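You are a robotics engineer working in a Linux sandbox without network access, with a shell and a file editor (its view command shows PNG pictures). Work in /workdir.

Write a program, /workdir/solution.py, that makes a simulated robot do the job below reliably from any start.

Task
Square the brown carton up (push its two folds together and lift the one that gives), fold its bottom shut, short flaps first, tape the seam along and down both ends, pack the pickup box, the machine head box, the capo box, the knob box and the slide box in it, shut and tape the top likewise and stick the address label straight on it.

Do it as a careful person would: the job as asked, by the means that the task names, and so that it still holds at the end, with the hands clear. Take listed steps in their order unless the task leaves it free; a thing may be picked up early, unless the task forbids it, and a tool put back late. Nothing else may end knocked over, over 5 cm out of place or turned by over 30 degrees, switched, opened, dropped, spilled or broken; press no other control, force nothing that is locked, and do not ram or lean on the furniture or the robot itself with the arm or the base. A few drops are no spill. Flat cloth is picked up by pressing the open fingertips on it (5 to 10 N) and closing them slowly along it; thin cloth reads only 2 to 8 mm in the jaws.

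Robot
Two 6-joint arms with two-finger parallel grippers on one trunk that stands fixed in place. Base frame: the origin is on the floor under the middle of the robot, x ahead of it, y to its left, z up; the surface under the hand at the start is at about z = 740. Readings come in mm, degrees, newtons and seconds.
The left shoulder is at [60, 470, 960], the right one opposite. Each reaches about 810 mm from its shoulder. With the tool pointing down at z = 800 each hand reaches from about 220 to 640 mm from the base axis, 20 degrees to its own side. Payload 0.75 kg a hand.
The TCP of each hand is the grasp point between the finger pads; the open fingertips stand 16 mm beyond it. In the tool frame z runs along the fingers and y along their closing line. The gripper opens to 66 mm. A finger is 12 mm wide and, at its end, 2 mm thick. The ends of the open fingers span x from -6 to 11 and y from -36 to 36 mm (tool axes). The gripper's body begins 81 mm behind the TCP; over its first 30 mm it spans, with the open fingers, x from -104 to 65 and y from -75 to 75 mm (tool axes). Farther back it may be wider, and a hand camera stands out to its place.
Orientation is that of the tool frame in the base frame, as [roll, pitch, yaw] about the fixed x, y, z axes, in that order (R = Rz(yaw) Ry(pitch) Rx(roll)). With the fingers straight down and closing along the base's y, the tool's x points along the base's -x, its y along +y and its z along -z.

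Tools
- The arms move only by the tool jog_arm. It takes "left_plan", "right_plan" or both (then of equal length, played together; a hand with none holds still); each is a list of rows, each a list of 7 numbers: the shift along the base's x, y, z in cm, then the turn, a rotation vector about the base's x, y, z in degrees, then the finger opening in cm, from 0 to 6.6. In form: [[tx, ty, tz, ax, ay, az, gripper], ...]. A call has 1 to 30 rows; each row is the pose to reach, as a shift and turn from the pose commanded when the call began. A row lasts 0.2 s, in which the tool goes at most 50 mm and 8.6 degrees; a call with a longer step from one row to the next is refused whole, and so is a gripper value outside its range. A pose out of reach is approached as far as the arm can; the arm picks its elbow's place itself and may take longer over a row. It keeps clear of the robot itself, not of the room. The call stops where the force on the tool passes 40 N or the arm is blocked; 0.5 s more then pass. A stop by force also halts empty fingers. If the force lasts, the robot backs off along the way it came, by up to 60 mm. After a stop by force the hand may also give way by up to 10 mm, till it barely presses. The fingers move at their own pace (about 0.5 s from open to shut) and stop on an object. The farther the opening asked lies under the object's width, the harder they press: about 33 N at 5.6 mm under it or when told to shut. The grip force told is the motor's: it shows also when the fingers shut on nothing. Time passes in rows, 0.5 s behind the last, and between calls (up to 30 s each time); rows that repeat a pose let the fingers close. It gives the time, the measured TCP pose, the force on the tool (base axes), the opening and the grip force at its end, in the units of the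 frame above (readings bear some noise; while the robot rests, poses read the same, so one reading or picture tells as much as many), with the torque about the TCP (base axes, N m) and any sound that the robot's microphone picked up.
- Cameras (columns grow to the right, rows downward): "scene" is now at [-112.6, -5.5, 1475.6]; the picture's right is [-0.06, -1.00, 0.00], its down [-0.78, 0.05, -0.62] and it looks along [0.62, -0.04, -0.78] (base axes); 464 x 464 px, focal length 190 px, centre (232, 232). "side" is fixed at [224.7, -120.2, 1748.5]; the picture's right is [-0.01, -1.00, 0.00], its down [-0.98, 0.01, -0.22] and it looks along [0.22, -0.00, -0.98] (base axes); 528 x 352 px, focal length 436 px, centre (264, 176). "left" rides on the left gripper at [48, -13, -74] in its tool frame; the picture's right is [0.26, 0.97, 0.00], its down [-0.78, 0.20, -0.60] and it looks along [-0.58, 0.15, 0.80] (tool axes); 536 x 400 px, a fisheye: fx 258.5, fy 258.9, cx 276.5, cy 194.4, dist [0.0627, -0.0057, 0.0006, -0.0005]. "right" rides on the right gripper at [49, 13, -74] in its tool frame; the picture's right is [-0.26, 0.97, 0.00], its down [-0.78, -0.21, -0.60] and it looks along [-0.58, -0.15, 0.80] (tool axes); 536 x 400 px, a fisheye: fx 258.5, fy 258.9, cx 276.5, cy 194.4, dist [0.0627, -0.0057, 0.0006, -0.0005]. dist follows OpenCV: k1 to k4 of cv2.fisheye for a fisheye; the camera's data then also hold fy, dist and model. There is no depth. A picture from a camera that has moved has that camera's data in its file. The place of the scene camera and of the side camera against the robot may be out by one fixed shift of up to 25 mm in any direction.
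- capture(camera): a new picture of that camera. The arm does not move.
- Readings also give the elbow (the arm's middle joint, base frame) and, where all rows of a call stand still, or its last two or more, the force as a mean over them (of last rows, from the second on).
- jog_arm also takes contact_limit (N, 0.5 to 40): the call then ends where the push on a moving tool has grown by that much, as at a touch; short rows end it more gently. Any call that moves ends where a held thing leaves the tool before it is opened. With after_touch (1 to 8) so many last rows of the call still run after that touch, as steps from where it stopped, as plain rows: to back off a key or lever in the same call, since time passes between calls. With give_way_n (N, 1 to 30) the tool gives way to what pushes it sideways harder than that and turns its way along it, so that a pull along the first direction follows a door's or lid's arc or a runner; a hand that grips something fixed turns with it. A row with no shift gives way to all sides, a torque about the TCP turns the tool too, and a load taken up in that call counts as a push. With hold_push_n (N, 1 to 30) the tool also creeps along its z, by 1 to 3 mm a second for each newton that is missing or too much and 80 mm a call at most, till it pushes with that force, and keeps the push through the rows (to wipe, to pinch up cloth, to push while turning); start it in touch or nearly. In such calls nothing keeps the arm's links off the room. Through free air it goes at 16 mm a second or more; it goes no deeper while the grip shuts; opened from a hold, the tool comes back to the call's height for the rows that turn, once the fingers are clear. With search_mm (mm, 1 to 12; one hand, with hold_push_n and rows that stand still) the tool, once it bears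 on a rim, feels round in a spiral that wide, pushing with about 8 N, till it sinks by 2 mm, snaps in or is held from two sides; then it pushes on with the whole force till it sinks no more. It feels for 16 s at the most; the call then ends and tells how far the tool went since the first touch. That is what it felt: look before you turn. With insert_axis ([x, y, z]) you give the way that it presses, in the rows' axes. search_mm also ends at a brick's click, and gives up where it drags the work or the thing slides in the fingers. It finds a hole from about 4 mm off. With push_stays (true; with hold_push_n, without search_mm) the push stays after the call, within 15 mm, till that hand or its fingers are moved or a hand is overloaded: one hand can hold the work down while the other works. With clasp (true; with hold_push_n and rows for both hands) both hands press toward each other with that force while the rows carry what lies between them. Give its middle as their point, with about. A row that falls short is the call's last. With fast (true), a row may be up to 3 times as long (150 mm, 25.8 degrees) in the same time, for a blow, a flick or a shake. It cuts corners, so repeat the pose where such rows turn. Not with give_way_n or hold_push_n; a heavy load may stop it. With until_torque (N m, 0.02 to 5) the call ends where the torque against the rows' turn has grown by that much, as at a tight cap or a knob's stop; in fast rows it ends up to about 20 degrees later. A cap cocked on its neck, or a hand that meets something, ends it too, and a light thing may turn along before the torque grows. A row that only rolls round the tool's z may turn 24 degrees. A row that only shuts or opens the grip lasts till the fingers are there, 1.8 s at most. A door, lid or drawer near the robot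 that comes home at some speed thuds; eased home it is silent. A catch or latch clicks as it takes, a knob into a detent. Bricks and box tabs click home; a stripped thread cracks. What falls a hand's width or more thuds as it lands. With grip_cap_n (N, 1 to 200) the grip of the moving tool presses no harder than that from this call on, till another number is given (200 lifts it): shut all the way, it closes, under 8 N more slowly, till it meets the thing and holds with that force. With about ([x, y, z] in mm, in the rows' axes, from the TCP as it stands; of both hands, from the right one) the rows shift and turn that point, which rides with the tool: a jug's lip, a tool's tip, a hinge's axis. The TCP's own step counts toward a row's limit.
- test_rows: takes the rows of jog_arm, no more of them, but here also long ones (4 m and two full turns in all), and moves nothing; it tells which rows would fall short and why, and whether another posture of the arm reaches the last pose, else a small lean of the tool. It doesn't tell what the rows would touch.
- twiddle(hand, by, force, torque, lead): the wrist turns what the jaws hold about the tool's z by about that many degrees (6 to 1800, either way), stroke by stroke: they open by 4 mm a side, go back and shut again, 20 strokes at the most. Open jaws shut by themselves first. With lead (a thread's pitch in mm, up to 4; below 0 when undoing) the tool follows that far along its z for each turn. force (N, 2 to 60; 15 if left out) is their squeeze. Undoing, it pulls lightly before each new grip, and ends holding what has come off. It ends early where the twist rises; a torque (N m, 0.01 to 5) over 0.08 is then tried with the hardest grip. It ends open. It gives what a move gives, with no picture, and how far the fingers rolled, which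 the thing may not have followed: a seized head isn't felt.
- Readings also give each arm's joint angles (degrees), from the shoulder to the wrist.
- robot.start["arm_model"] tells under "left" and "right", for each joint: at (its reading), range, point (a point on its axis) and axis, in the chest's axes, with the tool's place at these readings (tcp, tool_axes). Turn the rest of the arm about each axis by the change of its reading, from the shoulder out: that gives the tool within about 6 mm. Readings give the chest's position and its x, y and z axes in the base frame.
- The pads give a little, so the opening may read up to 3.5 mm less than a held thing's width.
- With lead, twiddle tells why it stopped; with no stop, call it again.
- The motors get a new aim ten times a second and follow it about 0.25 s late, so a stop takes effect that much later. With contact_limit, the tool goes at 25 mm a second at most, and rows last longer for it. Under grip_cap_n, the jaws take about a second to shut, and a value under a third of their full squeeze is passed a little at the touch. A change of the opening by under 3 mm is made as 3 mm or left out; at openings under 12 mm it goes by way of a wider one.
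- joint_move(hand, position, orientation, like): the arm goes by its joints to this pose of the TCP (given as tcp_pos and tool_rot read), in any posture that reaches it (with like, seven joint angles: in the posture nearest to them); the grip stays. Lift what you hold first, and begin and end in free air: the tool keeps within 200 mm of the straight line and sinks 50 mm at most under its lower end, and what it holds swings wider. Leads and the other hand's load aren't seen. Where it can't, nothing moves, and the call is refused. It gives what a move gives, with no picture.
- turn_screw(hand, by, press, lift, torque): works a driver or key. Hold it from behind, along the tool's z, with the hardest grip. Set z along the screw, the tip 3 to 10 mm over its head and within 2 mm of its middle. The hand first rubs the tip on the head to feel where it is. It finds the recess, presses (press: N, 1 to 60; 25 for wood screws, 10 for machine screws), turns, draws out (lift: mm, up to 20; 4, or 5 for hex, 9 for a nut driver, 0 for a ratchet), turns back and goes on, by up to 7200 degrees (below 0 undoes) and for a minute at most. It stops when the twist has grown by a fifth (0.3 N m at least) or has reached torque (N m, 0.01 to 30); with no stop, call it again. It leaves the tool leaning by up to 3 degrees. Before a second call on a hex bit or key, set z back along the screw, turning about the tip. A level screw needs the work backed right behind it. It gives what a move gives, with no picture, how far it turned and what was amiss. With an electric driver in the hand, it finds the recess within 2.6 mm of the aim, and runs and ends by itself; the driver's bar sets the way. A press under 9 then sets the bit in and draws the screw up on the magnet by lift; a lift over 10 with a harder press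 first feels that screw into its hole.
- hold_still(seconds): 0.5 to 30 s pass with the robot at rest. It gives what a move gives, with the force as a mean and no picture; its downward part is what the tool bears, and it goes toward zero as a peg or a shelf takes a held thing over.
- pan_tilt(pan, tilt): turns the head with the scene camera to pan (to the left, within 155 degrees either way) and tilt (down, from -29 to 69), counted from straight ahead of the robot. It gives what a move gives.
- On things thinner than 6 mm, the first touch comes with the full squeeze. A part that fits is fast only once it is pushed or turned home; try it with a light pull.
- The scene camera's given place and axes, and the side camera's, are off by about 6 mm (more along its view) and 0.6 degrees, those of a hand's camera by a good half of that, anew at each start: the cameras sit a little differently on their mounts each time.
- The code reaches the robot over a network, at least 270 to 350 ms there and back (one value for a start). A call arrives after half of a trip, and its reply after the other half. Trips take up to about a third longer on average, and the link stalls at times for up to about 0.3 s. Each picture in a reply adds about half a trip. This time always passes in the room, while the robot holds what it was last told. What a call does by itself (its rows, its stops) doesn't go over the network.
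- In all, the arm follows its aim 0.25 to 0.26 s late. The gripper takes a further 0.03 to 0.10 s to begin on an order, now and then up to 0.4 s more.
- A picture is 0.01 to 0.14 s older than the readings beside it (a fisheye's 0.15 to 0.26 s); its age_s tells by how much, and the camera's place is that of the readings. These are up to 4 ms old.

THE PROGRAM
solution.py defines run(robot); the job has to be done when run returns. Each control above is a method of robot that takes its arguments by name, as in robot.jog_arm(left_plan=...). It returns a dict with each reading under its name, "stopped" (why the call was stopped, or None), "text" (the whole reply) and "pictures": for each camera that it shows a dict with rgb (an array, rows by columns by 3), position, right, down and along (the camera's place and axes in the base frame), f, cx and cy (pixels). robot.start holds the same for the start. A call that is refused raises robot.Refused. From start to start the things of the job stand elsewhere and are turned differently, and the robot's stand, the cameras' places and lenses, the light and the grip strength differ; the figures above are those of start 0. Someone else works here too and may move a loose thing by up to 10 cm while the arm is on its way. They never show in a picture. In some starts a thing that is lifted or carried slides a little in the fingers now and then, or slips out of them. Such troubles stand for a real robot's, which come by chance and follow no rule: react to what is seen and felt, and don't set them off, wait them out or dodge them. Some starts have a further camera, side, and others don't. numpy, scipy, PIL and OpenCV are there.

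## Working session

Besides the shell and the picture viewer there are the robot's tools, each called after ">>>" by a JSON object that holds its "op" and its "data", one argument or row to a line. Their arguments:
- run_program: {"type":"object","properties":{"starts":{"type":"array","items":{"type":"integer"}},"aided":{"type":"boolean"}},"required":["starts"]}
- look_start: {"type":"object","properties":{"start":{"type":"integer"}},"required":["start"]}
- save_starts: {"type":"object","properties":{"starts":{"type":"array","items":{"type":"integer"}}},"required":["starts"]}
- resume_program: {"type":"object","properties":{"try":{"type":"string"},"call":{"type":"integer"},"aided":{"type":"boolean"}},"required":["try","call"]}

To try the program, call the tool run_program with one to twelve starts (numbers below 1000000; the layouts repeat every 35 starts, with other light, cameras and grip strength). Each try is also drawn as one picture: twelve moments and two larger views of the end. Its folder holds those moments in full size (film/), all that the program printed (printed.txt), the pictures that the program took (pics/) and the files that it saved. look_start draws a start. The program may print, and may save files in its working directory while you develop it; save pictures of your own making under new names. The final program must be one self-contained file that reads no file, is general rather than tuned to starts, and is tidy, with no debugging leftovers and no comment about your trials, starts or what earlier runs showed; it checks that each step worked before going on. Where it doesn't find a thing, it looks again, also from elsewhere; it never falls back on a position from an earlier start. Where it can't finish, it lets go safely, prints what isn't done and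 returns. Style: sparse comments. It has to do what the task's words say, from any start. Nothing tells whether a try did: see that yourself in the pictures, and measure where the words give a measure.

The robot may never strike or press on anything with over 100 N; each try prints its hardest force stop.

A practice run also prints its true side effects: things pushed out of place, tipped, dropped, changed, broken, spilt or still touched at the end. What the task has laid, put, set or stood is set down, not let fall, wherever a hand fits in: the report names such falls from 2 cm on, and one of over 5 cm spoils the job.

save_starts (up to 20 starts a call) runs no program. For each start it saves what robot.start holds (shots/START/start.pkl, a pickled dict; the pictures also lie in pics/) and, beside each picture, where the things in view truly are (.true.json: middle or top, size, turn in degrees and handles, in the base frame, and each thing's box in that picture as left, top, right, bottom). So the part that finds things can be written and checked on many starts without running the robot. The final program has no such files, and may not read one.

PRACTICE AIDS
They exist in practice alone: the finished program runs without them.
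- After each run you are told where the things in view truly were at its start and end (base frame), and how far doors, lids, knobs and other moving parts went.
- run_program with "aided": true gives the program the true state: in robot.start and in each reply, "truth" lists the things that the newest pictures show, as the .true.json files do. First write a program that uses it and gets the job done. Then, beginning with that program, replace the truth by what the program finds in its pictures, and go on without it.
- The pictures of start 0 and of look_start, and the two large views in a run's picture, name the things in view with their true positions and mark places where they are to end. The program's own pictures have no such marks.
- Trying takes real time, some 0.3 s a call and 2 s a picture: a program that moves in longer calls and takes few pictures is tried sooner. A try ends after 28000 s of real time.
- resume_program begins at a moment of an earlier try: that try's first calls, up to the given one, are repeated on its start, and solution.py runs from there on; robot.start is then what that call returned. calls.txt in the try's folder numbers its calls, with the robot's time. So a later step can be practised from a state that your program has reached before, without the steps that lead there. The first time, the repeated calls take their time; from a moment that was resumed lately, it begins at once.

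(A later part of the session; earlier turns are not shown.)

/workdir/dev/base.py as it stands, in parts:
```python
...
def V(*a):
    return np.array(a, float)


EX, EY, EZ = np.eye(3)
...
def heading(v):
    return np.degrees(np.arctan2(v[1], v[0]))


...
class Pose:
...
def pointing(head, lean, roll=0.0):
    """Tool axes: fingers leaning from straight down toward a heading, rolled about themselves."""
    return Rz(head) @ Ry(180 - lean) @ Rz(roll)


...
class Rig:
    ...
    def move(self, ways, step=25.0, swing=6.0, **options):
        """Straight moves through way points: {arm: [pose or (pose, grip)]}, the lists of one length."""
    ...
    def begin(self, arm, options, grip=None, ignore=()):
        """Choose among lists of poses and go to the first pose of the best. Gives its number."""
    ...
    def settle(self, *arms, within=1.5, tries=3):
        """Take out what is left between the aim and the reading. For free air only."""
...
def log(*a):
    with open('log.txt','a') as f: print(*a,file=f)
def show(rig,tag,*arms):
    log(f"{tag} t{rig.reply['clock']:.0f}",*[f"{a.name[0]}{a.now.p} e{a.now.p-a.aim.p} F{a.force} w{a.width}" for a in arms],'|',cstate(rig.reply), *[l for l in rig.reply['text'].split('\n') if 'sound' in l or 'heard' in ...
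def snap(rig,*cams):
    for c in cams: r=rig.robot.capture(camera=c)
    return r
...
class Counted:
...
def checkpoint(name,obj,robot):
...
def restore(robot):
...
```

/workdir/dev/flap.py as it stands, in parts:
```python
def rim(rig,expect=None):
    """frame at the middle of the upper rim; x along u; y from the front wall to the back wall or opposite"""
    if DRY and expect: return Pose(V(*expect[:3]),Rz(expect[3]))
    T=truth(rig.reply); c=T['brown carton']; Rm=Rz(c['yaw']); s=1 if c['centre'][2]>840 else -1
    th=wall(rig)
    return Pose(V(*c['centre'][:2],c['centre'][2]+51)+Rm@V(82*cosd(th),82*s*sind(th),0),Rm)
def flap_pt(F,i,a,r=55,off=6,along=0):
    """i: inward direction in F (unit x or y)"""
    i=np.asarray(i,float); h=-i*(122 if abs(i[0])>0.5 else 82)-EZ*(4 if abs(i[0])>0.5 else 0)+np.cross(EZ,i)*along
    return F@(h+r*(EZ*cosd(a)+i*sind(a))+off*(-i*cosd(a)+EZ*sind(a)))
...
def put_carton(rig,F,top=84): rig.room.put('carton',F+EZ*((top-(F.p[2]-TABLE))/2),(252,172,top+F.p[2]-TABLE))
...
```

```bash
cd /workdir && cat dev/aid.py dev/flap.py dev/cart.py dev/mk.sh dev/p.sh dev/dry.py dev/e14.py dev/gunlib.py
```

```text
import pickle
np.set_printoptions(precision=1,suppress=True,linewidth=200)
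def truth(r): return {t['name']:t for t in r.get('truth',[])}
def cstate(r):
    T=truth(r); s=''
    c=T.get('brown carton')
    if c: s+=f"C{[int(x) for x in c['centre']]} yaw{c['yaw']:.0f} tilt{c['tilt']} "
    for n,t in sorted(T.items()):
        if 'now' in t and 'carton' in n: s+=''.join(w[0] for w in n.split()[2:])+f"={t['now']:g} "
    return s
def log(*a):
    with open('log.txt','a') as f: print(*a,file=f)
def show(rig,tag,*arms):
    log(f"{tag} t{rig.reply['clock']:.0f}",*[f"{a.name[0]}{a.now.p} e{a.now.p-a.aim.p} F{a.force} w{a.width}" for a in arms],'|',cstate(rig.reply), *[l for l in rig.reply['text'].split('\n') if 'sound' in l or 'heard' in l])
def snap(rig,*cams):
    for c in cams: r=rig.robot.capture(camera=c)
    return r
def goto(rig,goals,grip=None):
    for a,p in goals.items():
        q=a.ik(p,a.q)
        if q is None: raise Trouble(f'{a.name} no ik {p.p}')
        rig.travel(a,q,grip)
CAMT={'left':Pose(V(48,-13,-74),axes(V(-0.58,0.15,0.80),x=V(0.26,0.97,0))),'right':Pose(V(49,13,-74),axes(V(-0.58,-0.15,0.80),x=V(-0.26,0.97,0)))}
def look(h,target,along,dist,up):
    return Pose(target-unit(along)*dist,axes(along,y=np.asarray(up,float)))@CAMT[h].inv()
import io, base64
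class Counted:
    def __init__(s,robot,n=0): s._r=robot; s.n=n; s.start=robot.start; s.Refused=robot.Refused
    def __getattr__(s,k):
        f=getattr(s._r,k)
        def g(**kw):
            s.n+=1
            return f(**kw)
        return g
def checkpoint(name,obj,robot):
    class P(pickle.Pickler):
        def persistent_id(s,o):
            if o is robot: return 'robot'
            if isinstance(o,type) and globals().get(o.__name__) is o and o.__module__==Pose.__module__: return o.__name__
            if isinstance(o,np.ndarray) and o.dtype==np.uint8 and o.size>50000: return 'none'
    with open(f'ck_{name}.pkl','wb') as f:
        pickle.dump(robot.n,f); P(f).dump(obj)
    log('CHECKPOINT',name,robot.n)
def restore(robot):
    class U(pickle.Unpickler):
        def persistent_load(s,k): return robot if k=='robot' else None if k=='none' else globals()[k]
    f=io.BytesIO(base64.b64decode(CKPT)); robot.n=pickle.load(f)
    o=U(f).load(); rig=getattr(o,'rig',o)
    if not hasattr(rig,'room'):
        rig.room=Room(); rig.dice=np.random.default_rng(0)
        for a in rig.arms: a.cargo=np.zeros((0,4))
    return o
def sync(rig,*arms):
    for a in arms:
        a.way[:]=0; a.trim[:]=0; q=a.ik(a.now+EZ*25,a.q); s=a.fk(q+a.lead(q,a.way))
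        rig.take(rig.robot.joint_move(hand=a.name,position=s.p.tolist(),orientation=Rotation.from_matrix(s.R).as_euler('xyz',degrees=True).tolist(),like=np.insert(q,2,0).tolist())); a.q=q; a.sent=s
def tip(p,Rm): return Pose(p-Rm[:,2]*16,Rm)
def cal20(rig):
    L,R=rig.arms
    L.offset,L.shift=V(0.31,0.33,-0.47,-1.32,-0.31,-1.17),V(-3.56,-1.61,-0.31)
    R.offset,R.shift=V(0.95,-0.05,0.29,-3.31,1.71,2.29),V(6.71,3.86,0.81)
def sounds(rig): return [l for l in rig.reply['text'].split('\n') if not l.startswith(('left_','right_','clock','chest','head','left joints','right joints'))]
def view(arm,target,along,dist,zmin=800,avoid=()):
    """feasible pose whose camera sits at target-along*dist and looks roughly at target"""
    best=None
    for extra in (0,40,80,120,160,220):
      for roll in range(-180,180,20):
        for ax in (0,15,30,-15):
          for ay in (0,20,-20):
            P=look(arm.name,target,along,dist+extra,EZ if abs(unit(along)[2])<0.95 else EX)
            C=P@CAMT[arm.name]; C=C@Pose((0,0,0),Rz(roll)@Rx(-ax)@Ry(ay)); P=C@CAMT[arm.name].inv()
            pts=P@np.array([[0,36,16],[0,-36,16],[65,0,-62],[-104,0,-100],[-104,0,-150],[0,75,-81],[0,-75,-81],[0,0,-200.]])
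            if pts[:,2].min()<zmin: continue
            q=arm.ik(P,arm.q)
            if q is None or np.any(q<Q_LOW+5) or np.any(q>Q_HIGH-5): continue
            if any(clearance(arm.balls(q),b)<10 for b in avoid): continue
            cost=extra*0.5+abs(roll)*0.2+abs(ax)+abs(ay)+np.abs(q-arm.q).max()*0.1
            if best is None or cost<best[0]: best=(cost,P)
      if best: return best[1]
    raise Trouble('no view')
def start_for(arm,poses):
    ok=[q for q in arm.postures(poses[0]) if arm.follow(dense(poses),q) is not None]
    return min(ok,key=lambda q:np.abs(q-arm.q).max(),default=None)
def furnish(rig,T):
    for n,t in T.items():
        if n.endswith(' box'): rig.room.put(n,Pose(t['centre'],Rz(t['yaw'])),t['size'])
        if n=='address label': rig.room.put('feeder',Pose(V(*t['centre'][:2],778),Rz(t['yaw'])),(130,130,78))
        if n=='red tape gun' and t['centre'][2]<780: rig.room.put('gun',Pose(t['centre'],Rz(t['yaw'])),(306,124,58))
DRY=False
def rim(rig,expect=None):
    """frame at the middle of the upper rim; x along u; y from the front wall to the back wall or opposite"""
    if DRY and expect: return Pose(V(*expect[:3]),Rz(expect[3]))
    T=truth(rig.reply); c=T['brown carton']; Rm=Rz(c['yaw']); s=1 if c['centre'][2]>840 else -1
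    th=wall(rig)
    return Pose(V(*c['centre'][:2],c['centre'][2]+51)+Rm@V(82*cosd(th),82*s*sind(th),0),Rm)
def flap_pt(F,i,a,r=55,off=6,along=0):
    """i: inward direction in F (unit x or y)"""
    i=np.asarray(i,float); h=-i*(122 if abs(i[0])>0.5 else 82)-EZ*(4 if abs(i[0])>0.5 else 0)+np.cross(EZ,i)*along
    return F@(h+r*(EZ*cosd(a)+i*sind(a))+off*(-i*cosd(a)+EZ*sind(a)))
def arc(F,i,a0,a1,Rm,**k): return [tip(flap_pt(F,i,a,**k),Rm) for a in np.linspace(a0,a1,int(abs(a1-a0)/12)+2)]
def put_carton(rig,F,top=84): rig.room.put('carton',F+EZ*((top-(F.p[2]-TABLE))/2),(252,172,top+F.p[2]-TABLE))
def pair(rig,optsL,optsR,ig,grips=(0,0),top=6):
    """choose options for both arms (lists of equal-length pose lists), go there"""
    L,R=rig.arms; rated={}
    for A,opts in ((L,optsL),(R,optsR)):
        r=[(rig.rate(A,p,ig)[0]+0.01*i,i) for i,p in enumerate(opts)]; r=sorted(x for x in r if x[0]<1e9)[:top*3]
        rated[A]=[(c,i,[A.balls(q) for q in A.follow(opts[i],rig.rate(A,opts[i],ig)[1][0]) or rig.rate(A,opts[i],ig)[1]]) for c,i in r]
    best=None
    for cl,i,bl in rated[L]:
        for cr,j,br in rated[R]:
            n=max(len(bl),len(br)); gap=min(clearance(bl[t*len(bl)//n],br[t*len(br)//n]) for t in range(n))
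            c=cl+cr+max(0,25-gap)*2
            if best is None or c<best[0]: best=(c,i,j,gap)
    log('pair',best,len(rated[L]),len(rated[R]))
    _,i,j,_=best
    rig.travel(L,rig.rate(L,optsL[i],ig)[1][0],grips[0]); rig.travel(R,rig.rate(R,optsR[j],ig)[1][0],grips[1])
    return i,j
def oris(heads,leans,rolls=(0,)): return [pointing(h,l,r) for l in leans for h in heads for r in rolls]
def straddle(F,s,sig,a,tau,w,r=50,ln=50,inset=30,down=0):
    """s=+1: hand at the -x end. sig=+1: long flap at -y. a: short flap angle, tau: tilt, w: opening"""
    R0=pointing(0 if s>0 else 180,ln); Rm=Rx(-sig*tau)@R0
    i=EX*s
    p=-i*122-EZ*4+r*(EZ*cosd(a)+i*sind(a))+7*(-i*cosd(a)+EZ*sind(a))+EY*sig*(inset-82)-EZ*down
    inner=Rx(-sig*tau)@EY*sig
    return F@Pose(p-inner*w/2-Rm[:,2]*16,Rm)
def by_outer(F,s,sig,y,z,tau,w,r=50,ln=50):
    """outer fingertip at y from the long flap's hinge and z above it"""
    Rm=Rx(-sig*tau)@pointing(0 if s>0 else 180,ln); inner=Rx(-sig*tau)@EY*sig
    return F@Pose(V(-s*(122-r),sig*(y-82),z)+inner*w/2-Rm[:,2]*16,Rm)
def thumb(H,hand,which,e1,e2,z,ln,rho,w):
    """H: frame at the corner of the rim: x inward along the length. hand=+1: own long flap at -y."""
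    zt=V(sind(ln),0,-cosd(ln)); t=V(cosd(ln),0,sind(ln)); o=-EY*hand*cosd(rho)+t*sind(rho)
    Rm=axes(zt,y=-o*hand)
    p=V(e1-122,hand*(e2-82),z)+o*w/2*(1 if which=='in' else -1)
    return H@Pose(p-zt*16,Rm),w
def closing(H,hand,ln=55,down=20,r=35,v=38):
    arc=[thumb(H,hand,'in',r*sind(a)-7*cosd(a),v,-4+r*cosd(a)+10*sind(a),ln,0,66) for a in (-45,-15,15,45,70,90)]
    hold=[thumb(H,hand,'in',r,v,z-down,ln,rho,w) for rho,w,z in ((0,66,7),(40,66,6),(70,66,3),(90,66,1),(102,55,1),(112,44,2))]
    free=[thumb(H,hand,'out',e1,e2,z,l,rho,w) for e1,e2,z,l,rho,w in ((r+18,53,22,(2*ln+24)/3,104,50),(r+12,53,24,(ln+48)/3,96,58),(42,53,26,24,90,66),(42,58,12,24,90,66),(42,60,-10,24,90,66))]
    pre=(arc[0][0]+(EZ*70-H.R[:,0]*20),66); post=(free[-1][0]+EZ*100,66)
    return [pre]+arc+hold+free+[post]
def wall(rig):
    T=truth(rig.reply)
    for n in ('left','right'):
        if f'brown carton {n} wall' in T: return T[f'brown carton {n} wall']['now']
    return 180-T['brown carton back wall']['now']
def geo(rig):
    T=truth(rig.reply); c=T['brown carton']; yaw=c['yaw']; u=Rz(yaw)@EX; c0=V(*c['centre']); c0[2]=TABLE+3.3
    return yaw,u,Rz(yaw)@EY,c0-120*u,c0+120*u,wall(rig)
def shift_box(rig,A,name,to,yaw_to):
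    t=truth(snap(rig,'side'))[name]; c=V(*t['centre'])
    head=heading(c-A.shoulder); yaw=head+wrap(t['yaw']-head,180)
    T=Pose(c+EZ*4,pointing(yaw,10))
    goto(rig,{A:T+EZ*120},66); rig.move({A:T+EZ*40}); rig.settle(A); rig.move({A:T},step=10); rig.fingers(A,0)
    U=Pose(V(*to,c[2]+5),pointing(yaw_to,10))
    rig.move({A:[T+EZ*90,U+EZ*90,U+EZ*10]}); rig.move({A:U},step=5); rig.fingers(A,66); rig.move({A:U+EZ*120})
#!/bin/bash
# mk.sh [-c ckpt.pkl] files...
cd /workdir/dev; CK=None
if [ "$1" = "-c" ]; then CK="'$(base64 -w0 /workdir/$2)'"; python3 -c "import pickle;print('resume at call',pickle.load(open('/workdir/$2','rb')))"; shift; shift; fi
(cat core.py aid.py; echo "CKPT=$CK"; cat "$@") > ../solution.py; python3 -m py_compile ../solution.py; cat core.py aid.py > base.py
#!/bin/bash
# print the newest run's log.txt
d=$(ls -d /workdir/runs/* | tail -1); echo $d; cut -c1-${2:-230} $d/log.txt | ${1:-cat}
# dry run of solution.py against a kinematic mock: dry.py [start] 
import sys,os,pickle,json,runpy,numpy as np
from scipy.spatial.transform import Rotation
n=int(sys.argv[1]) if len(sys.argv)>1 else 20
os.makedirs('/tmp/dry',exist_ok=True); os.chdir('/tmp/dry')
if os.path.exists('log.txt'): os.remove('log.txt')
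M=runpy.run_path('/workdir/solution.py'); G=M['run'].__globals__
G['DRY']=True
start=pickle.load(open(f'/workdir/shots/{n}/start.pkl','rb'))
T={}
for c in start['pictures']:
    for t in json.load(open(f'/workdir/shots/{n}/pics/000_{c}.true.json'))['things']: T[t['name']]=t
start['truth']=list(T.values())
class Refused(Exception): pass
class Mock:
    Refused=Refused
    def __init__(s):
        s.start=start; s.last=dict(start); s.arms={h:G['Arm'](h,start) for h in ('left','right')}
        if G.get('CKPT'):
            o=G['restore'](G['Counted'](s)); rig=getattr(o,'rig',o); s.arms={a.name:a for a in rig.arms}; s.last=dict(rig.reply); s.start=s.last
        for a in s.arms.values(): a.offset=np.zeros(6); a.shift=np.zeros(3)
    def out(s):
        r=dict(s.last); r['stopped']=None; r['text']=''; r['pictures']={}; return r
    def set(s,a,pose,near):
        q=a.ik(pose,near)
        if q is None: q=near
        a.way=np.clip(a.way+(q-a.__dict__.get('qc',q))/0.15,-1,1); a.qc=q
        a.sent=pose; a.q=q; q=q-a.lead(q,a.way); p=a.fk(q)
        s.last[a.name+'_joint angles']=np.insert(q,2,0).tolist(); s.last[a.name+'_tcp_pos']=p.p.tolist(); s.last[a.name+'_tool_rot']=Rotation.from_matrix(p.R).as_euler('xyz',degrees=True).tolist()
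    def jog_arm(s,left_plan=None,right_plan=None,**kw):
        for h,plan in (('left',left_plan),('right',right_plan)):
            if plan is None: continue
            a=s.arms[h]; base=a.sent; prev=base; s.last['clock']+=0.2*len(plan)
            for r in plan:
                pose=G['Pose'](base.p+np.array(r[:3])*10,G['turn'](r[3:6])@base.R); d,an=prev.gap(pose)
                if (d>50 or an>8.6) and not kw.get('fast'): raise Refused(f'{h} step {d:.0f} {an:.1f}')
                prev=pose; s.set(a,pose,a.q)
            c=G['clearance'](*[b.balls(b.q) for b in s.arms.values()])
            if c<15: print('arms close',round(c),h,a.fk(a.q).p)
            s.last[h+'_gripper_width']=plan[-1][6]*10
        s.last['clock']+=0.9
        return s.out()
    def joint_move(s,hand,position,orientation,like=None):
        a=s.arms[hand]; s.set(a,G['Pose'](position,Rotation.from_euler('xyz',orientation,degrees=True).as_matrix()),np.array(like)[[0,1,3,4,5,6]] if like else a.q); return s.out()
    def hold_still(s,seconds): return s.out()
    def pan_tilt(s,**k): return s.out()
    def capture(s,camera): return {'pictures':{camera:start['pictures'][camera]},'truth':s.last['truth'],'text':'','stopped':None}
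m=Mock(); M['run'](m); print('dry ok, clock',round(m.last['clock']))
def run(robot):
    robot=Counted(robot); rig=restore(robot); L,R=rig.arms
    yaw,u,v,A,B,th0=geo(rig)
    rig.move({R:R.aim+(u*12+EZ*6)},step=4)
    rig.move({R:R.aim+(u*60+EZ*30)},step=6); show(rig,'off',R)
    rig.move({L:L.aim+(-u*40+EZ*120),R:R.aim+EZ*60}); snap(rig,'side')
    yaw,u,v,A,B,th=geo(rig)
    furnish(rig,truth(rig.reply)); rig.room.put('carton',Pose((A+B)/2+EZ*80,Rz(yaw)),(250,262,165))
    goto(rig,{L:Pose(V(350,350,1000),pointing(-20,20))})
    c=(A+B)/2+EZ*80+u*80*cosd(th)
    K=Pose(c,np.stack([u,-EZ,v],1))
    K2=Pose(V(385,-170,740+131),Rz(-45)@Rx(180))
    opts=[];keys=[]
    for yw in (0,20,-20,35):
        for sgn in (1,-1):
            z=V(-sind(yw),0,cosd(yw))
            G=Pose(V(80*cosd(th),-82,-100),axes(z,y=EY*sgn))
            mid=[K+EZ*25]+[Pose(V(*K.toward(K2,t).p[:2],740+(175 if t<0.9 else 160)),K.toward(K2,t).R) for t in (0.25,0.5,0.75,1)]+[K2+EZ*15]
            opts.append([K@G@Pose((0,0,-70)),K@G]+[m@G for m in mid]); keys.append((yw,sgn))
    k=rig.begin(R,opts,30,ignore=('carton',)); P=opts[k]; log(keys[k],R.q)
    rig.settle(R); rig.move({R:P[1]},step=10); rig.fingers(R,0); show(rig,'pinched',R); snap(rig,'scene')
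    R.load=0.1
    for p in P[2:]:
        rig.move({R:p},step=10,swing=4); show(rig,'turn',R); snap(rig,'scene')
    checkpoint('air',rig,robot)
    rig.move({R:P[-1]-0+0 if 0 else P[-1]+-EZ*15},step=4); show(rig,'down',R); snap(rig,'scene')
    rig.fingers(R,30); R.load=0; rig.move({R:R.aim+EZ*90})
    snap(rig,'scene','side'); show(rig,'end')
    for t in truth(rig.reply).values():
        if 'carton' in t['name']: log(*[x for k,x in t.items() if k not in('box','moves','shut_open')])
    checkpoint('d',rig,robot)
ROLLER=V(141,-50,0); RR=12.0
def gun_at(P,n,d,phi):
    Rm=np.stack([n,-d,np.cross(d,n)],1)@Rz(-phi)
    return Pose(P-n*RR-Rm@ROLLER,Rm)
def gstate(rig,tag):
    R=rig.right; g=truth(rig.reply).get('red tape gun')
    if g: log(tag,'c',R.now.inv()@V(*g['centre']),'h',R.now.inv()@V(*g['handles'][0]),'tilt',g['tilt'],'F',R.force,'M',np.round(R.moment*100),'w',R.width,'e',R.now.p-R.aim.p,turn_of(R.now.R@R.aim.R.T),*[l for l in rig.reply['text'].split('\n') if 'sound' in l or 'heard' in l])
    else: log(tag,'no gun','F',R.force,'w',R.width)
def held(rig):
    R=rig.right; g=truth(rig.reply)['red tape gun']; T=R.now.inv(); a,b=T@V(*g['centre']),T@V(*g['handles'][0])
    d=a-b; d[1]=0; x=unit(d); Rm=np.stack([x,np.cross(np.cross(x,EY),x),np.cross(x,EY)],1)
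    return Pose(b+x*93.5+EY*18.4,Rm).inv()
```

View /workdir/runs/033_start20/film.png

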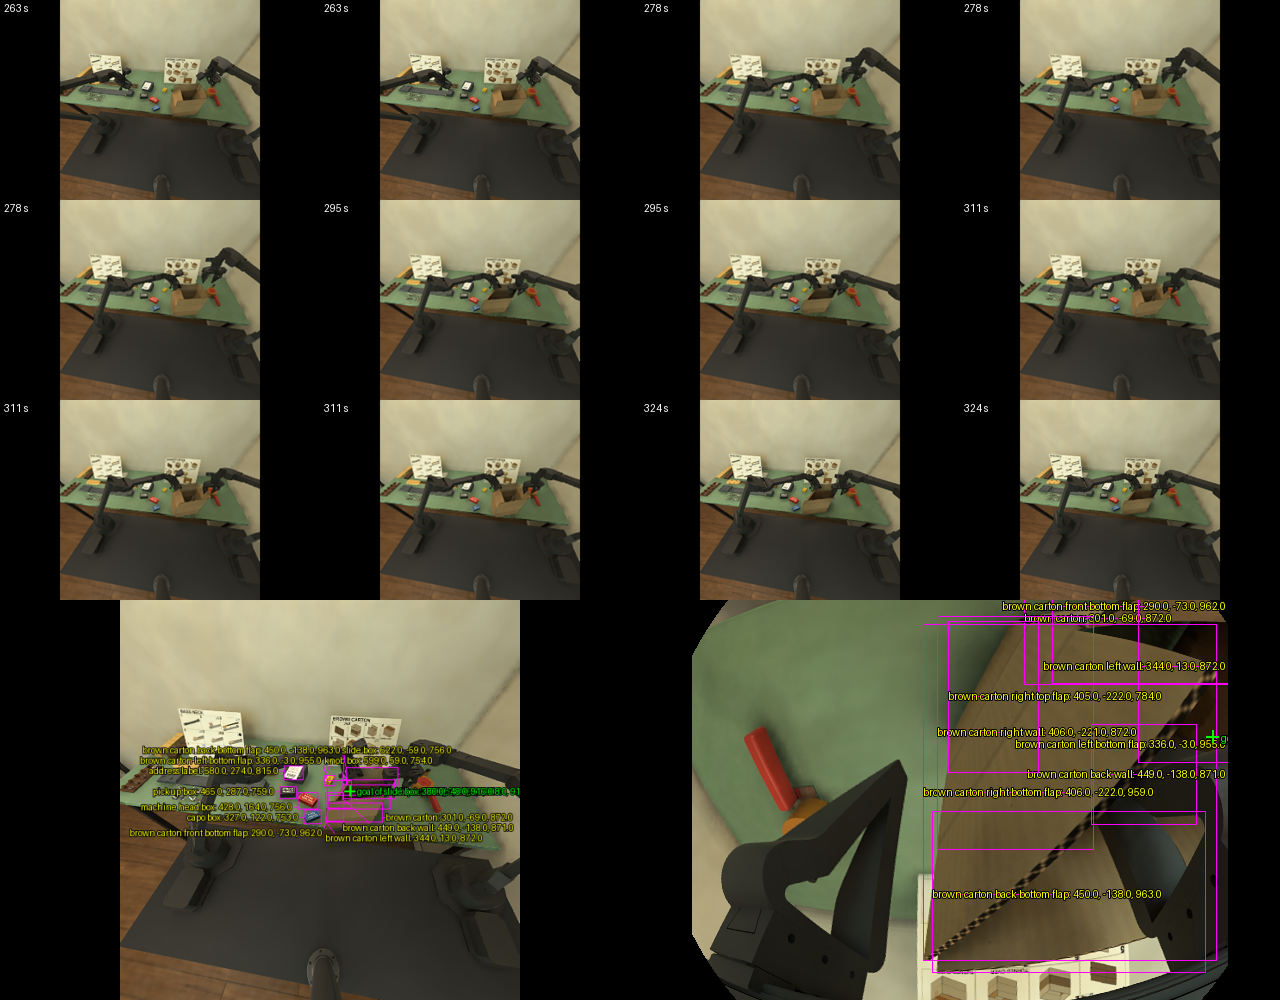

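```bash
cd /workdir && ls runs && cat dev/e15.py dev/e16.py && cut -c1-220 runs/028*/log.txt && cut -c1-220 runs/029*/log.txt
```

```text
003_start0
004_start0
005_start5
006_start20
007_start20
008_start20
009_start14
010_start20
010_start55
011_start20
012_start20
013_start20
014_start20
015_start20
016_start20
017_start20
018_start20
019_start20
020_start20
021_start20
022_start20
023_start20
024_start20
025_start20
026_start20
027_start20
028_start20
029_start20
030_start20
031_start20
032_start20
033_start20
def run(robot):
    robot=Counted(robot); rig=restore(robot); L,R=rig.arms
    F=rim(rig); put_carton(rig,F); yaw=heading(F.R[:,0]); log(F.p,yaw)
    ig=('carton',)
    # right hand: left short flap, deep
    Rs=[pointing(yaw+180+dh,ln,ro) for ln in (0,) for dh in (0,) for ro in (0,180,90,-90)]
    opts=[[tip(flap_pt(F,EX,30,r=60)+EZ*70,Rm)]+arc(F,EX,35,150,Rm,r=60,off=4) for Rm in Rs]
    k=rig.begin(R,opts,0,ig); Rm=Rs[k]; log(k)
    now=35
    for top in (90,110,130,150):
        rig.move({R:arc(F,EX,now,top,Rm,r=60,off=4)},step=6); show(rig,f'L{top}',R); snap(rig,'scene')
        now=40
        rig.move({R:arc(F,EX,top,now,Rm,r=60,off=4)},step=10); show(rig,'  back')
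    rig.move({R:R.aim+EZ*70})
    checkpoint('e',rig,robot)
def run(robot):
    robot=Counted(robot); rig=restore(robot); L,R=rig.arms
    F=rim(rig); put_carton(rig,F); yaw=heading(F.R[:,0]); log(F.p,yaw)
    ig=('carton',)
    rig.move({R:R.aim+V(0,-200,0)})
    RL=oris([yaw,yaw+15,yaw-15],[40,50]); RR=oris([yaw+180,yaw+150,yaw+120],[25,15,35])
    aL=lambda a0,a1,Rm: [tip(flap_pt(F,EX,a,r=55),Rm) for a in np.linspace(a0,a1,8)]
    aR=lambda a0,a1,Rm: [tip(flap_pt(F,-EX,a,r=55),Rm) for a in np.linspace(a0,a1,8)]
    oL=[[aL(30,95,Rm)[0]+EZ*70]+aL(30,95,Rm) for Rm in RL]; oR=[[aR(-20,95,Rm)[0]+EZ*70]+aR(-20,95,Rm) for Rm in RR]
    i,j=pair(rig,oL,oR,ig)
    rig.move({L:oL[i][1:]},step=6); show(rig,'L',L)
    rig.move({R:oR[j][1:]},step=6); show(rig,'R',L,R); snap(rig,'scene')
    checkpoint('held',rig,robot)
    rig.move({L:L.aim+EZ*110,R:R.aim+EZ*110},step=10); snap(rig,'scene'); show(rig,'off')
    F=rim(rig)
    rig.move({L:L.aim+V(0,100,0),R:R.aim+V(0,-100,0)})
    RL=oris([yaw-20,yaw-35,yaw],[50,60,40]); RR=oris([yaw+90,yaw+110,yaw+70],[35,25,45])
    aL=lambda a0,a1,Rm: [tip(flap_pt(F,-EY,a,r=62,along=-30),Rm) for a in np.linspace(a0,a1,8)]
    aR=lambda a0,a1,Rm: [tip(flap_pt(F,EY,a,r=62,along=-30),Rm) for a in np.linspace(a0,a1,8)]
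    oL=[[aL(-20,95,Rm)[0]+EZ*70]+aL(-20,95,Rm) for Rm in RL]; oR=[[aR(-20,95,Rm)[0]+EZ*70]+aR(-20,95,Rm) for Rm in RR]
    i,j=pair(rig,oL,oR,ig)
    checkpoint('long',rig,robot)
    for k in range(1,9):
        rig.move({L:oL[i][k],R:oR[j][k]},step=6); show(rig,f'k{k}',L,R)
        if k%2==0: snap(rig,'scene')
    checkpoint('shut',rig,robot)
    rig.move({L:L.aim+EZ*110,R:R.aim+EZ*110},step=10); snap(rig,'scene'); show(rig,'off')
    checkpoint('off',rig,robot)
[ 380.2 -159.   922. ] -47.0
0
L90 t268 r[ 336.5 -106.   943.1] e[-1.4  7.6  5.1] F[-0.3  1.5  6.1] w0.0 | C[316, -214, 871] yaw-48 tilt90 bbf=-0.9 btf=0.2 bw=92.5 fbf=-1.5 lbf=84.3 ltf=0 lw=87.5 rbf=-0.7 
  back t271 | C[316, -214, 871] yaw-48 tilt90 bbf=-0.9 btf=0.2 bw=92.7 fbf=-1.5 lbf=77.3 ltf=0 lw=87.3 rbf=-0.7 
L110 t276 r[ 339.1 -104.3  929.7] e[ 2.7  7.7 12.4] F[ 2.4  0.7 16.9] w0.0 | C[318, -211, 871] yaw-49 tilt90 bbf=0.8 btf=3 bw=92.4 fbf=-1.4 ftf=-0.6 lbf=97.6 ltf=0 lw=87.6 
  back t279 | C[317, -212, 871] yaw-48 tilt90 bbf=0.6 bw=92.8 fbf=-1.4 ftf=0 lbf=73.5 ltf=0 lw=87.2 rbf=-0.7 
L130 t284 r[343.2 -98.5 925.6] e[13.1  6.7 27.1] F[ 4.8 -3.  25.3] w0.0 | C[323, -204, 872] yaw-49 tilt90 bbf=5.4 btf=8.8 bw=92.5 fbf=-1.4 ftf=-1.1 lbf=102 ltf=0 lw=87.5 
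  back t288 | C[318, -211, 871] yaw-49 tilt90 bbf=1.3 bw=92.4 fbf=-1.4 ftf=-0.1 lbf=92.4 ltf=0 lw=87.6 rbf=-0.7 
L150 t293 r[318.6 -89.7 888.9] e[-1.2  4.5  4.9] F[-0.4 -2.5  7. ] w0.0 | C[303, -199, 875] yaw-50 tilt89 bbf=-1.4 btf=1.8 bw=93.8 fbf=-1.3 ftf=0.5 lbf=140.7 ltf=0 lw=86.2 
  back t299 | C[308, -200, 871] yaw-49 tilt90 bbf=-1.4 bw=93.7 fbf=-1.2 ftf=0.4 lbf=139.2 ltf=0 lw=86.3 rbf=-0.7 
CHECKPOINT e 144
[ 380.2 -159.   922. ] -47.0
pair (np.float64(1.4401959799521407), 3, 3, np.float64(76.39677740767897)) 6 9
L t275 l[ 329.3 -101.1  925.6] e[ 3.   0.1 -3.9] F[ 0.6 -2.2  6.2] w0.0 | C[315, -217, 877] yaw-48 tilt89 bbf=-0.9 bw=92.5 fbf=-1.4 lbf=106.4 ltf=0.5 lw=87.5 rbf=-0.7 rw=87.5 
R t284 l[328.9 -98.8 916. ] e[  2.6   2.4 -13.4] F[0.  0.  3.3] w0.0 r[ 431.3 -201.7  942.9] e[2.8 9.1 8.3] F[ 3.   0.3 10.1] w0.0 | C[272, -195, 871] yaw-58 tilt90 bbf=-1.2 bw=92.5 fbf=-1.3 lbf=107.9 ltf=1 lw=87.5 rbf=8
CHECKPOINT held 137
off t287 | C[267, -186, 871] yaw-58 tilt90 bbf=-1.5 bw=92.4 fbf=-1.3 lbf=86.3 ltf=1 lw=87.6 rbf=41.8 rw=87.6 
pair (np.float64(1.9838404418133369), 2, 1, np.float64(59.09309719883983)) 8 9
CHECKPOINT long 142
k1 t298 l[411.4 -52.5 997.5] e[5.  0.9 9. ] F[-1.7  3.6 15.8] w0.0 r[ 259.1 -228.7  998.1] e[1.4 8.1 6.8] F[-0.1 -0.1  3.3] w0.0 | C[268, -188, 871] yaw-58 tilt90 bbf=1.1 bw=92.4 fbf=-1.3 ftf=1.3 lbf=86.3 lw=87.6 rbf=41.
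k2 t299 l[397.9 -58.1 997.3] e[5.9 4.3 3.5] F[0.8 5.2 0.4] w0.0 r[ 274.2 -221.1 1003. ] e[2.1 6.7 6.4] F[-4.4 -2.4 -1.6] w0.0 | C[273, -205, 871] yaw-51 tilt90 bbf=1.3 btf=-1.8 bw=92.2 fbf=2.4 lbf=83.8 lw=87.8 rbf=41.8 r
k3 t301 l[396.6 -59.9 997.3] e[19.8 11.9  3.3] F[ 2.9 13.6  8.4] w0.0 r[ 288.9 -213.5 1001. ] e[1.6 4.8 4.1] F[-9.4 -9.9  0.1] w0.0 | C[310, -221, 871] yaw-39 tilt90 bbf=1.6 btf=-2.4 bw=92 fbf=4.9 lbf=83.6 lw=88 rbf=41.8
k4 t302 l[398.7 -58.  997.5] e[36.4 22.9  8.2] F[ 4.5 26.2 12.7] w0.0 r[ 302.8 -211.4  991. ] e[ 1.  -2.2 -1.2] F[-13.6 -21.7   1.2] w0.0 | C[347, -225, 871] yaw-28 tilt90 bbf=2.2 btf=-1.7 bw=91.3 fbf=4.4 ftf=-1.2 lbf=74
k5 t304 l[405.7 -53.7 997.8] e[56.2 35.2 17.9] F[ 7.1 30.7 22.9] w0.0 r[ 317.3 -209.9  977. ] e[ 2.7 -8.6 -5.7] F[-15.8 -32.1   0.8] w0.0 | C[373, -223, 871] yaw-23 tilt90 bbf=4 bw=89.4 fbf=2.6 ftf=-2.1 lbf=63.8 lw=90.7 
STOP stopped in row 3 (left hand): the force on the tool passed its limit at 43 N (the readings are from after the stop); the commanded pose is now the measured one []
k6 t305 l[410.7 -50.5 997.5] e[-0.3 -0.3  0.3] F[0.8 1.3 2.6] w0.0 r[ 323.6 -209.5  967.7] e[ 0.  -0.  -0.6] F[ 2.5 -2.3 -0.1] w0.0 | C[382, -221, 872] yaw-22 tilt90 bbf=3.6 bw=89.7 fbf=2.8 ftf=-1.5 lbf=63.7 ltf=1 lw=90.
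STOP stopped in row 17 (left hand): the force on the tool passed its limit at 40 N (the readings are from after the stop); the commanded pose is now the measured one []
k7 t310 l[418.7 -44.5 998.1] e[0.3 0.4 0.3] F[1.1 0.7 1.7] w0.0 r[ 328.6 -204.9  945.1] e[-0.1 -0.1  0.3] F[-0.6 -2.5  0.2] w0.0 | C[387, -216, 871] yaw-23 tilt90 bbf=3.8 bw=89.4 fbf=2.5 ftf=-2.3 lbf=63.7 ltf=1 lw=90.6 r
STOP stopped in row 16 (left hand): the force on the tool passed its limit at 41 N (the readings are from after the stop); the commanded pose is now the measured one []
k8 t314 l[423.8 -39.8 998.4] e[ 0.1 -0.1  0.1] F[0.9 1.5 1.4] w0.0 r[ 330.6 -199.4  934.7] e[-0.1  0.   0.4] F[-1.3 -3.2  5.2] w0.0 | C[393, -212, 871] yaw-22 tilt90 bbf=3.9 bw=89.3 fbf=1.7 ftf=-4.4 lbf=63.7 ltf=1 lw=90.
CHECKPOINT shut 154
off t317 | C[346, -169, 871] yaw-10 tilt90 bbf=0.5 bw=93.1 fbf=-1 ftf=-0.6 lbf=63.6 lw=86.9 rbf=41.6 rw=86.9 
CHECKPOINT off 156
```

```bash
cd /workdir && cat > dev/e21.py <<'EOF'
def run(robot):
    robot=Counted(robot); rig=restore(robot); L,R=rig.arms
    F=rim(rig); put_carton(rig,F); ig=('carton',); log(F.p,heading(F.R[:,0]))
    T=lambda p,Rm: F@Pose(np.asarray(p,float)-Rm[:,2]*16,Rm)
    I=Pose()
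    W=pointing(90,0)
    sh=lambda s,a,r,y=0: flap_pt(I,EX*s,a,r=r,off=4)+EY*y
    lg=lambda s,a,r,x,off=5: flap_pt(I,EY*s,a,r=r,off=off)+EX*x
    wed=[T(sh(-1,a,66,-5)-EX*34,W) for a in (-22,0,20,40,60,75,90)]
    wed=[wed[0]+EZ*45]+wed+[T((10,-5,-10),W),T((0,-5,-22),W)]
    rig.move({R:R.aim+V(-40,-120,0)})
    def left(Rm):
        a=[T(sh(1,a,50),Rm) for a in (25,45,65,80,94)]
        b=[T(lg(-1,a,66,-88,7),Rm) for a in (-22,0,15,30,45,60,75,91)]
        return [a[0]+EZ*50]+a,[T((-150,0,45),Rm),T((-165,105,60),Rm)]+b
    Rs=[pointing(h,l) for l in (45,40,35,55,60) for h in (0,-15,15)]
    k=rig.begin(L,[sum(left(Rm),[]) for Rm in Rs],0,ig); a,b=left(Rs[k]); log('left',k,L.q)
    rig.begin(R,[wed],66,ig); rig.settle(L,R)
    rig.move({L:a[1:]},step=8); show(rig,'left short',L)
    for p in wed[1:]:
        rig.move({R:p},step=8); show(rig,'wedge',L,R)
    snap(rig,'scene','left','right')
    rig.move({L:b[:3]},step=15); show(rig,'left off',R); snap(rig,'scene','left')
    checkpoint('wedge',rig,robot)
    for p in b[3:8]:
        rig.move({L:p},step=8); show(rig,'A',L,R)
    snap(rig,'scene')
    rig.move({R:T((0,-20,110),W)},step=12); show(rig,'wedge out',L)
    rig.move({L:b[8:]},step=8); show(rig,'A down',L); snap(rig,'scene')
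    checkpoint('A',rig,robot)
    W2=pointing(90,15)
    c=[T(lg(1,a,66,0,9),W2) for a in (-22,0,15,30,45,60,75,91)]
    rig.move({R:[(c[0]+EZ*60,0),c[0]]})
    for p in c[1:]:
        rig.move({R:p},step=8); show(rig,'B',L,R)
    snap(rig,'scene','left','right')
    checkpoint('B',rig,robot)
EOF
dev/mk.sh -c runs/027_start20/ck_d.pkl flap.py cart.py e21.py && python3 dev/dry.py 20; cut -c1-150 /tmp/dry/log.txt | head -3
```

```text
resume at call 130
arms close 10 right [ 369.4 -152.1  907.3]
dry ok, clock 320
[ 380.2 -159.   922. ] -47.0
left 1 [66.2 19.7 80.8 -4.3 35.2  8.9]
left short t275 l[325.8 -96.4 929.8] e[-0. -0.  0.] F[-1.1  0.4 -1.2] w0.0 | C[316, -210, 871] yaw-47 tilt90 bbf=-0.9 btf=0.3 bw=94.5 fbf=-2 lbf=51.5 
```

>>> {"op": "resume_program", "data": {
  "try": "027_start20",
  "call": 130,
  "aided": true
}}

```text
start 20: the program ran to its end; ended at 326 s after 42 calls; force stops 0; side effects: none; picture: runs/034_start20/film.png
truly, at the start (base frame, mm): brown carton middle [449.0, -114.0, 742.0], turned -72.0 degrees; pickup box middle [465.0, 287.0, 759.0], turned 102.0 degrees; brown carton inside top [407.0, -128.0, 823.0], turned -72.0 degrees; machine head box middle [428.0, 164.0, 756.0], turned 68.0 degrees; capo box middle [327.0, 122.0, 753.0], turned 124.0 degrees; knob box middle [588.0, 58.0, 754.0], turned -26.0 degrees; slide box middle [621.0, -58.0, 756.0], turned -55.0 degrees; address label middle [580.0, 274.0, 815.0], turned -99.0 degrees; brown carton left bottom flap middle [353.0, -104.0, 748.0], turned to 0.0 degrees (shut 90.0, open 0.0); brown carton front bottom flap middle [362.0, -143.0, 742.0], turned to 0.0 degrees (shut 90.0, open 0.0); brown carton left wall middle [436.0, -76.0, 748.0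], turned to 2.0 degrees (shut 90.0, open 0.0); brown carton back bottom flap middle [413.0, -295.0, 751.0], turned to 0.0 degrees (shut 90.0, open 0.0); brown carton back wall middle [499.0, -266.0, 751.0], turned to 178.0 degrees (shut 90.0, open 0.0); brown carton left top flap middle [519.0, -49.0, 748.0], turned to 0.0 degrees (shut 90.0, open 0.0); brown carton front top flap middle [536.0, -86.0, 742.0], turned to 0.0 degrees (shut 90.0, open 0.0); brown carton back top flap middle [586.0, -237.0, 751.0], turned to 0.0 degrees (shut 90.0, open 0.0)
truly, at the end (base frame, mm): brown carton middle [301.0, -268.0, 871.0], turned -33.0 degrees; pickup box middle [465.0, 287.0, 759.0], turned 102.0 degrees; brown carton inside top [346.0, -200.0, 916.0], turned -33.0 degrees; machine head box middle [428.0, 164.0, 756.0], turned 68.0 degrees; capo box middle [327.0, 122.0, 753.0], turned 124.0 degrees; knob box middle [599.0, 59.0, 754.0], turned -21.0 degrees; slide box middle [622.0, -59.0, 756.0], turned -55.0 degrees; address label middle [580.0, 274.0, 815.0], turned -99.0 degrees; brown carton back bottom flap middle [389.0, -146.0, 961.0], turned to 19.2 degrees (shut 90.0, open 0.0); brown carton left bottom flap middle [279.0, -157.0, 928.0], turned to 75.6 degrees (shut 90.0, open 0.0); brown carton back wall middle [396.0, -135.0, 871.0], turned to 92.4 degrees (shut 90.0, open 0.0); brown carton right bottom flap middle [417.0, -245.0, 920.0], turned to 88.2 degrees (shut 90.0, open 0.0); brown carton front bottom flap middle [300.0, -269.0, 963.0], turned to -1.5 degrees (shut 90.0, open 0.0); brown carton left wall middle [247.0, -134.0, 871.0], turned to 87.6 degrees (shut 90.0, open 0.0); brown carton right wall middle [450.0, -269.0, 871.0], turned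 to 87.6 degrees (shut 90.0, open 0.0); brown carton back top flap middle [397.0, -134.0, 780.0], turned to -1.2 degrees (shut 90.0, open 0.0)
truly, parts that move: brown carton left bottom flap turns from 90 (shut) to 0 (open) degrees: 0 at the start, 0 to 94.2 on the way, 75.6 at the end; brown carton front bottom flap turns from 90 (shut) to 0 (open) degrees: 0 at the start, -2 to 0 on the way, -1.5 at the end; brown carton left wall turns from 90 (shut) to 0 (open) degrees: 2 at the start, 2 to 87.6 on the way, 87.6 at the end; brown carton back bottom flap turns from 90 (shut) to 0 (open) degrees: 0 at the start, -0.9 to 47.2 on the way, 19.2 at the end; brown carton back wall turns from 90 (shut) to 0 (open) degrees: 178 at the start, 92.4 to 178 on the way, 92.4 at the end; brown carton left top flap turns from 90 (shut) to 0 (open) degrees: 0 at the start, 0 to 0 on the way, 0 at the end; brown carton front top flap turns from 90 (shut) to 0 (open) degrees: 0 at the start, 0 to 1.9 on the way, 1.9 at the end; brown carton back top flap turns from 90 (shut) to 0 (open) degrees: 0 at the start, -1.8 to 0.3 on the way, -1.2 at the end
```

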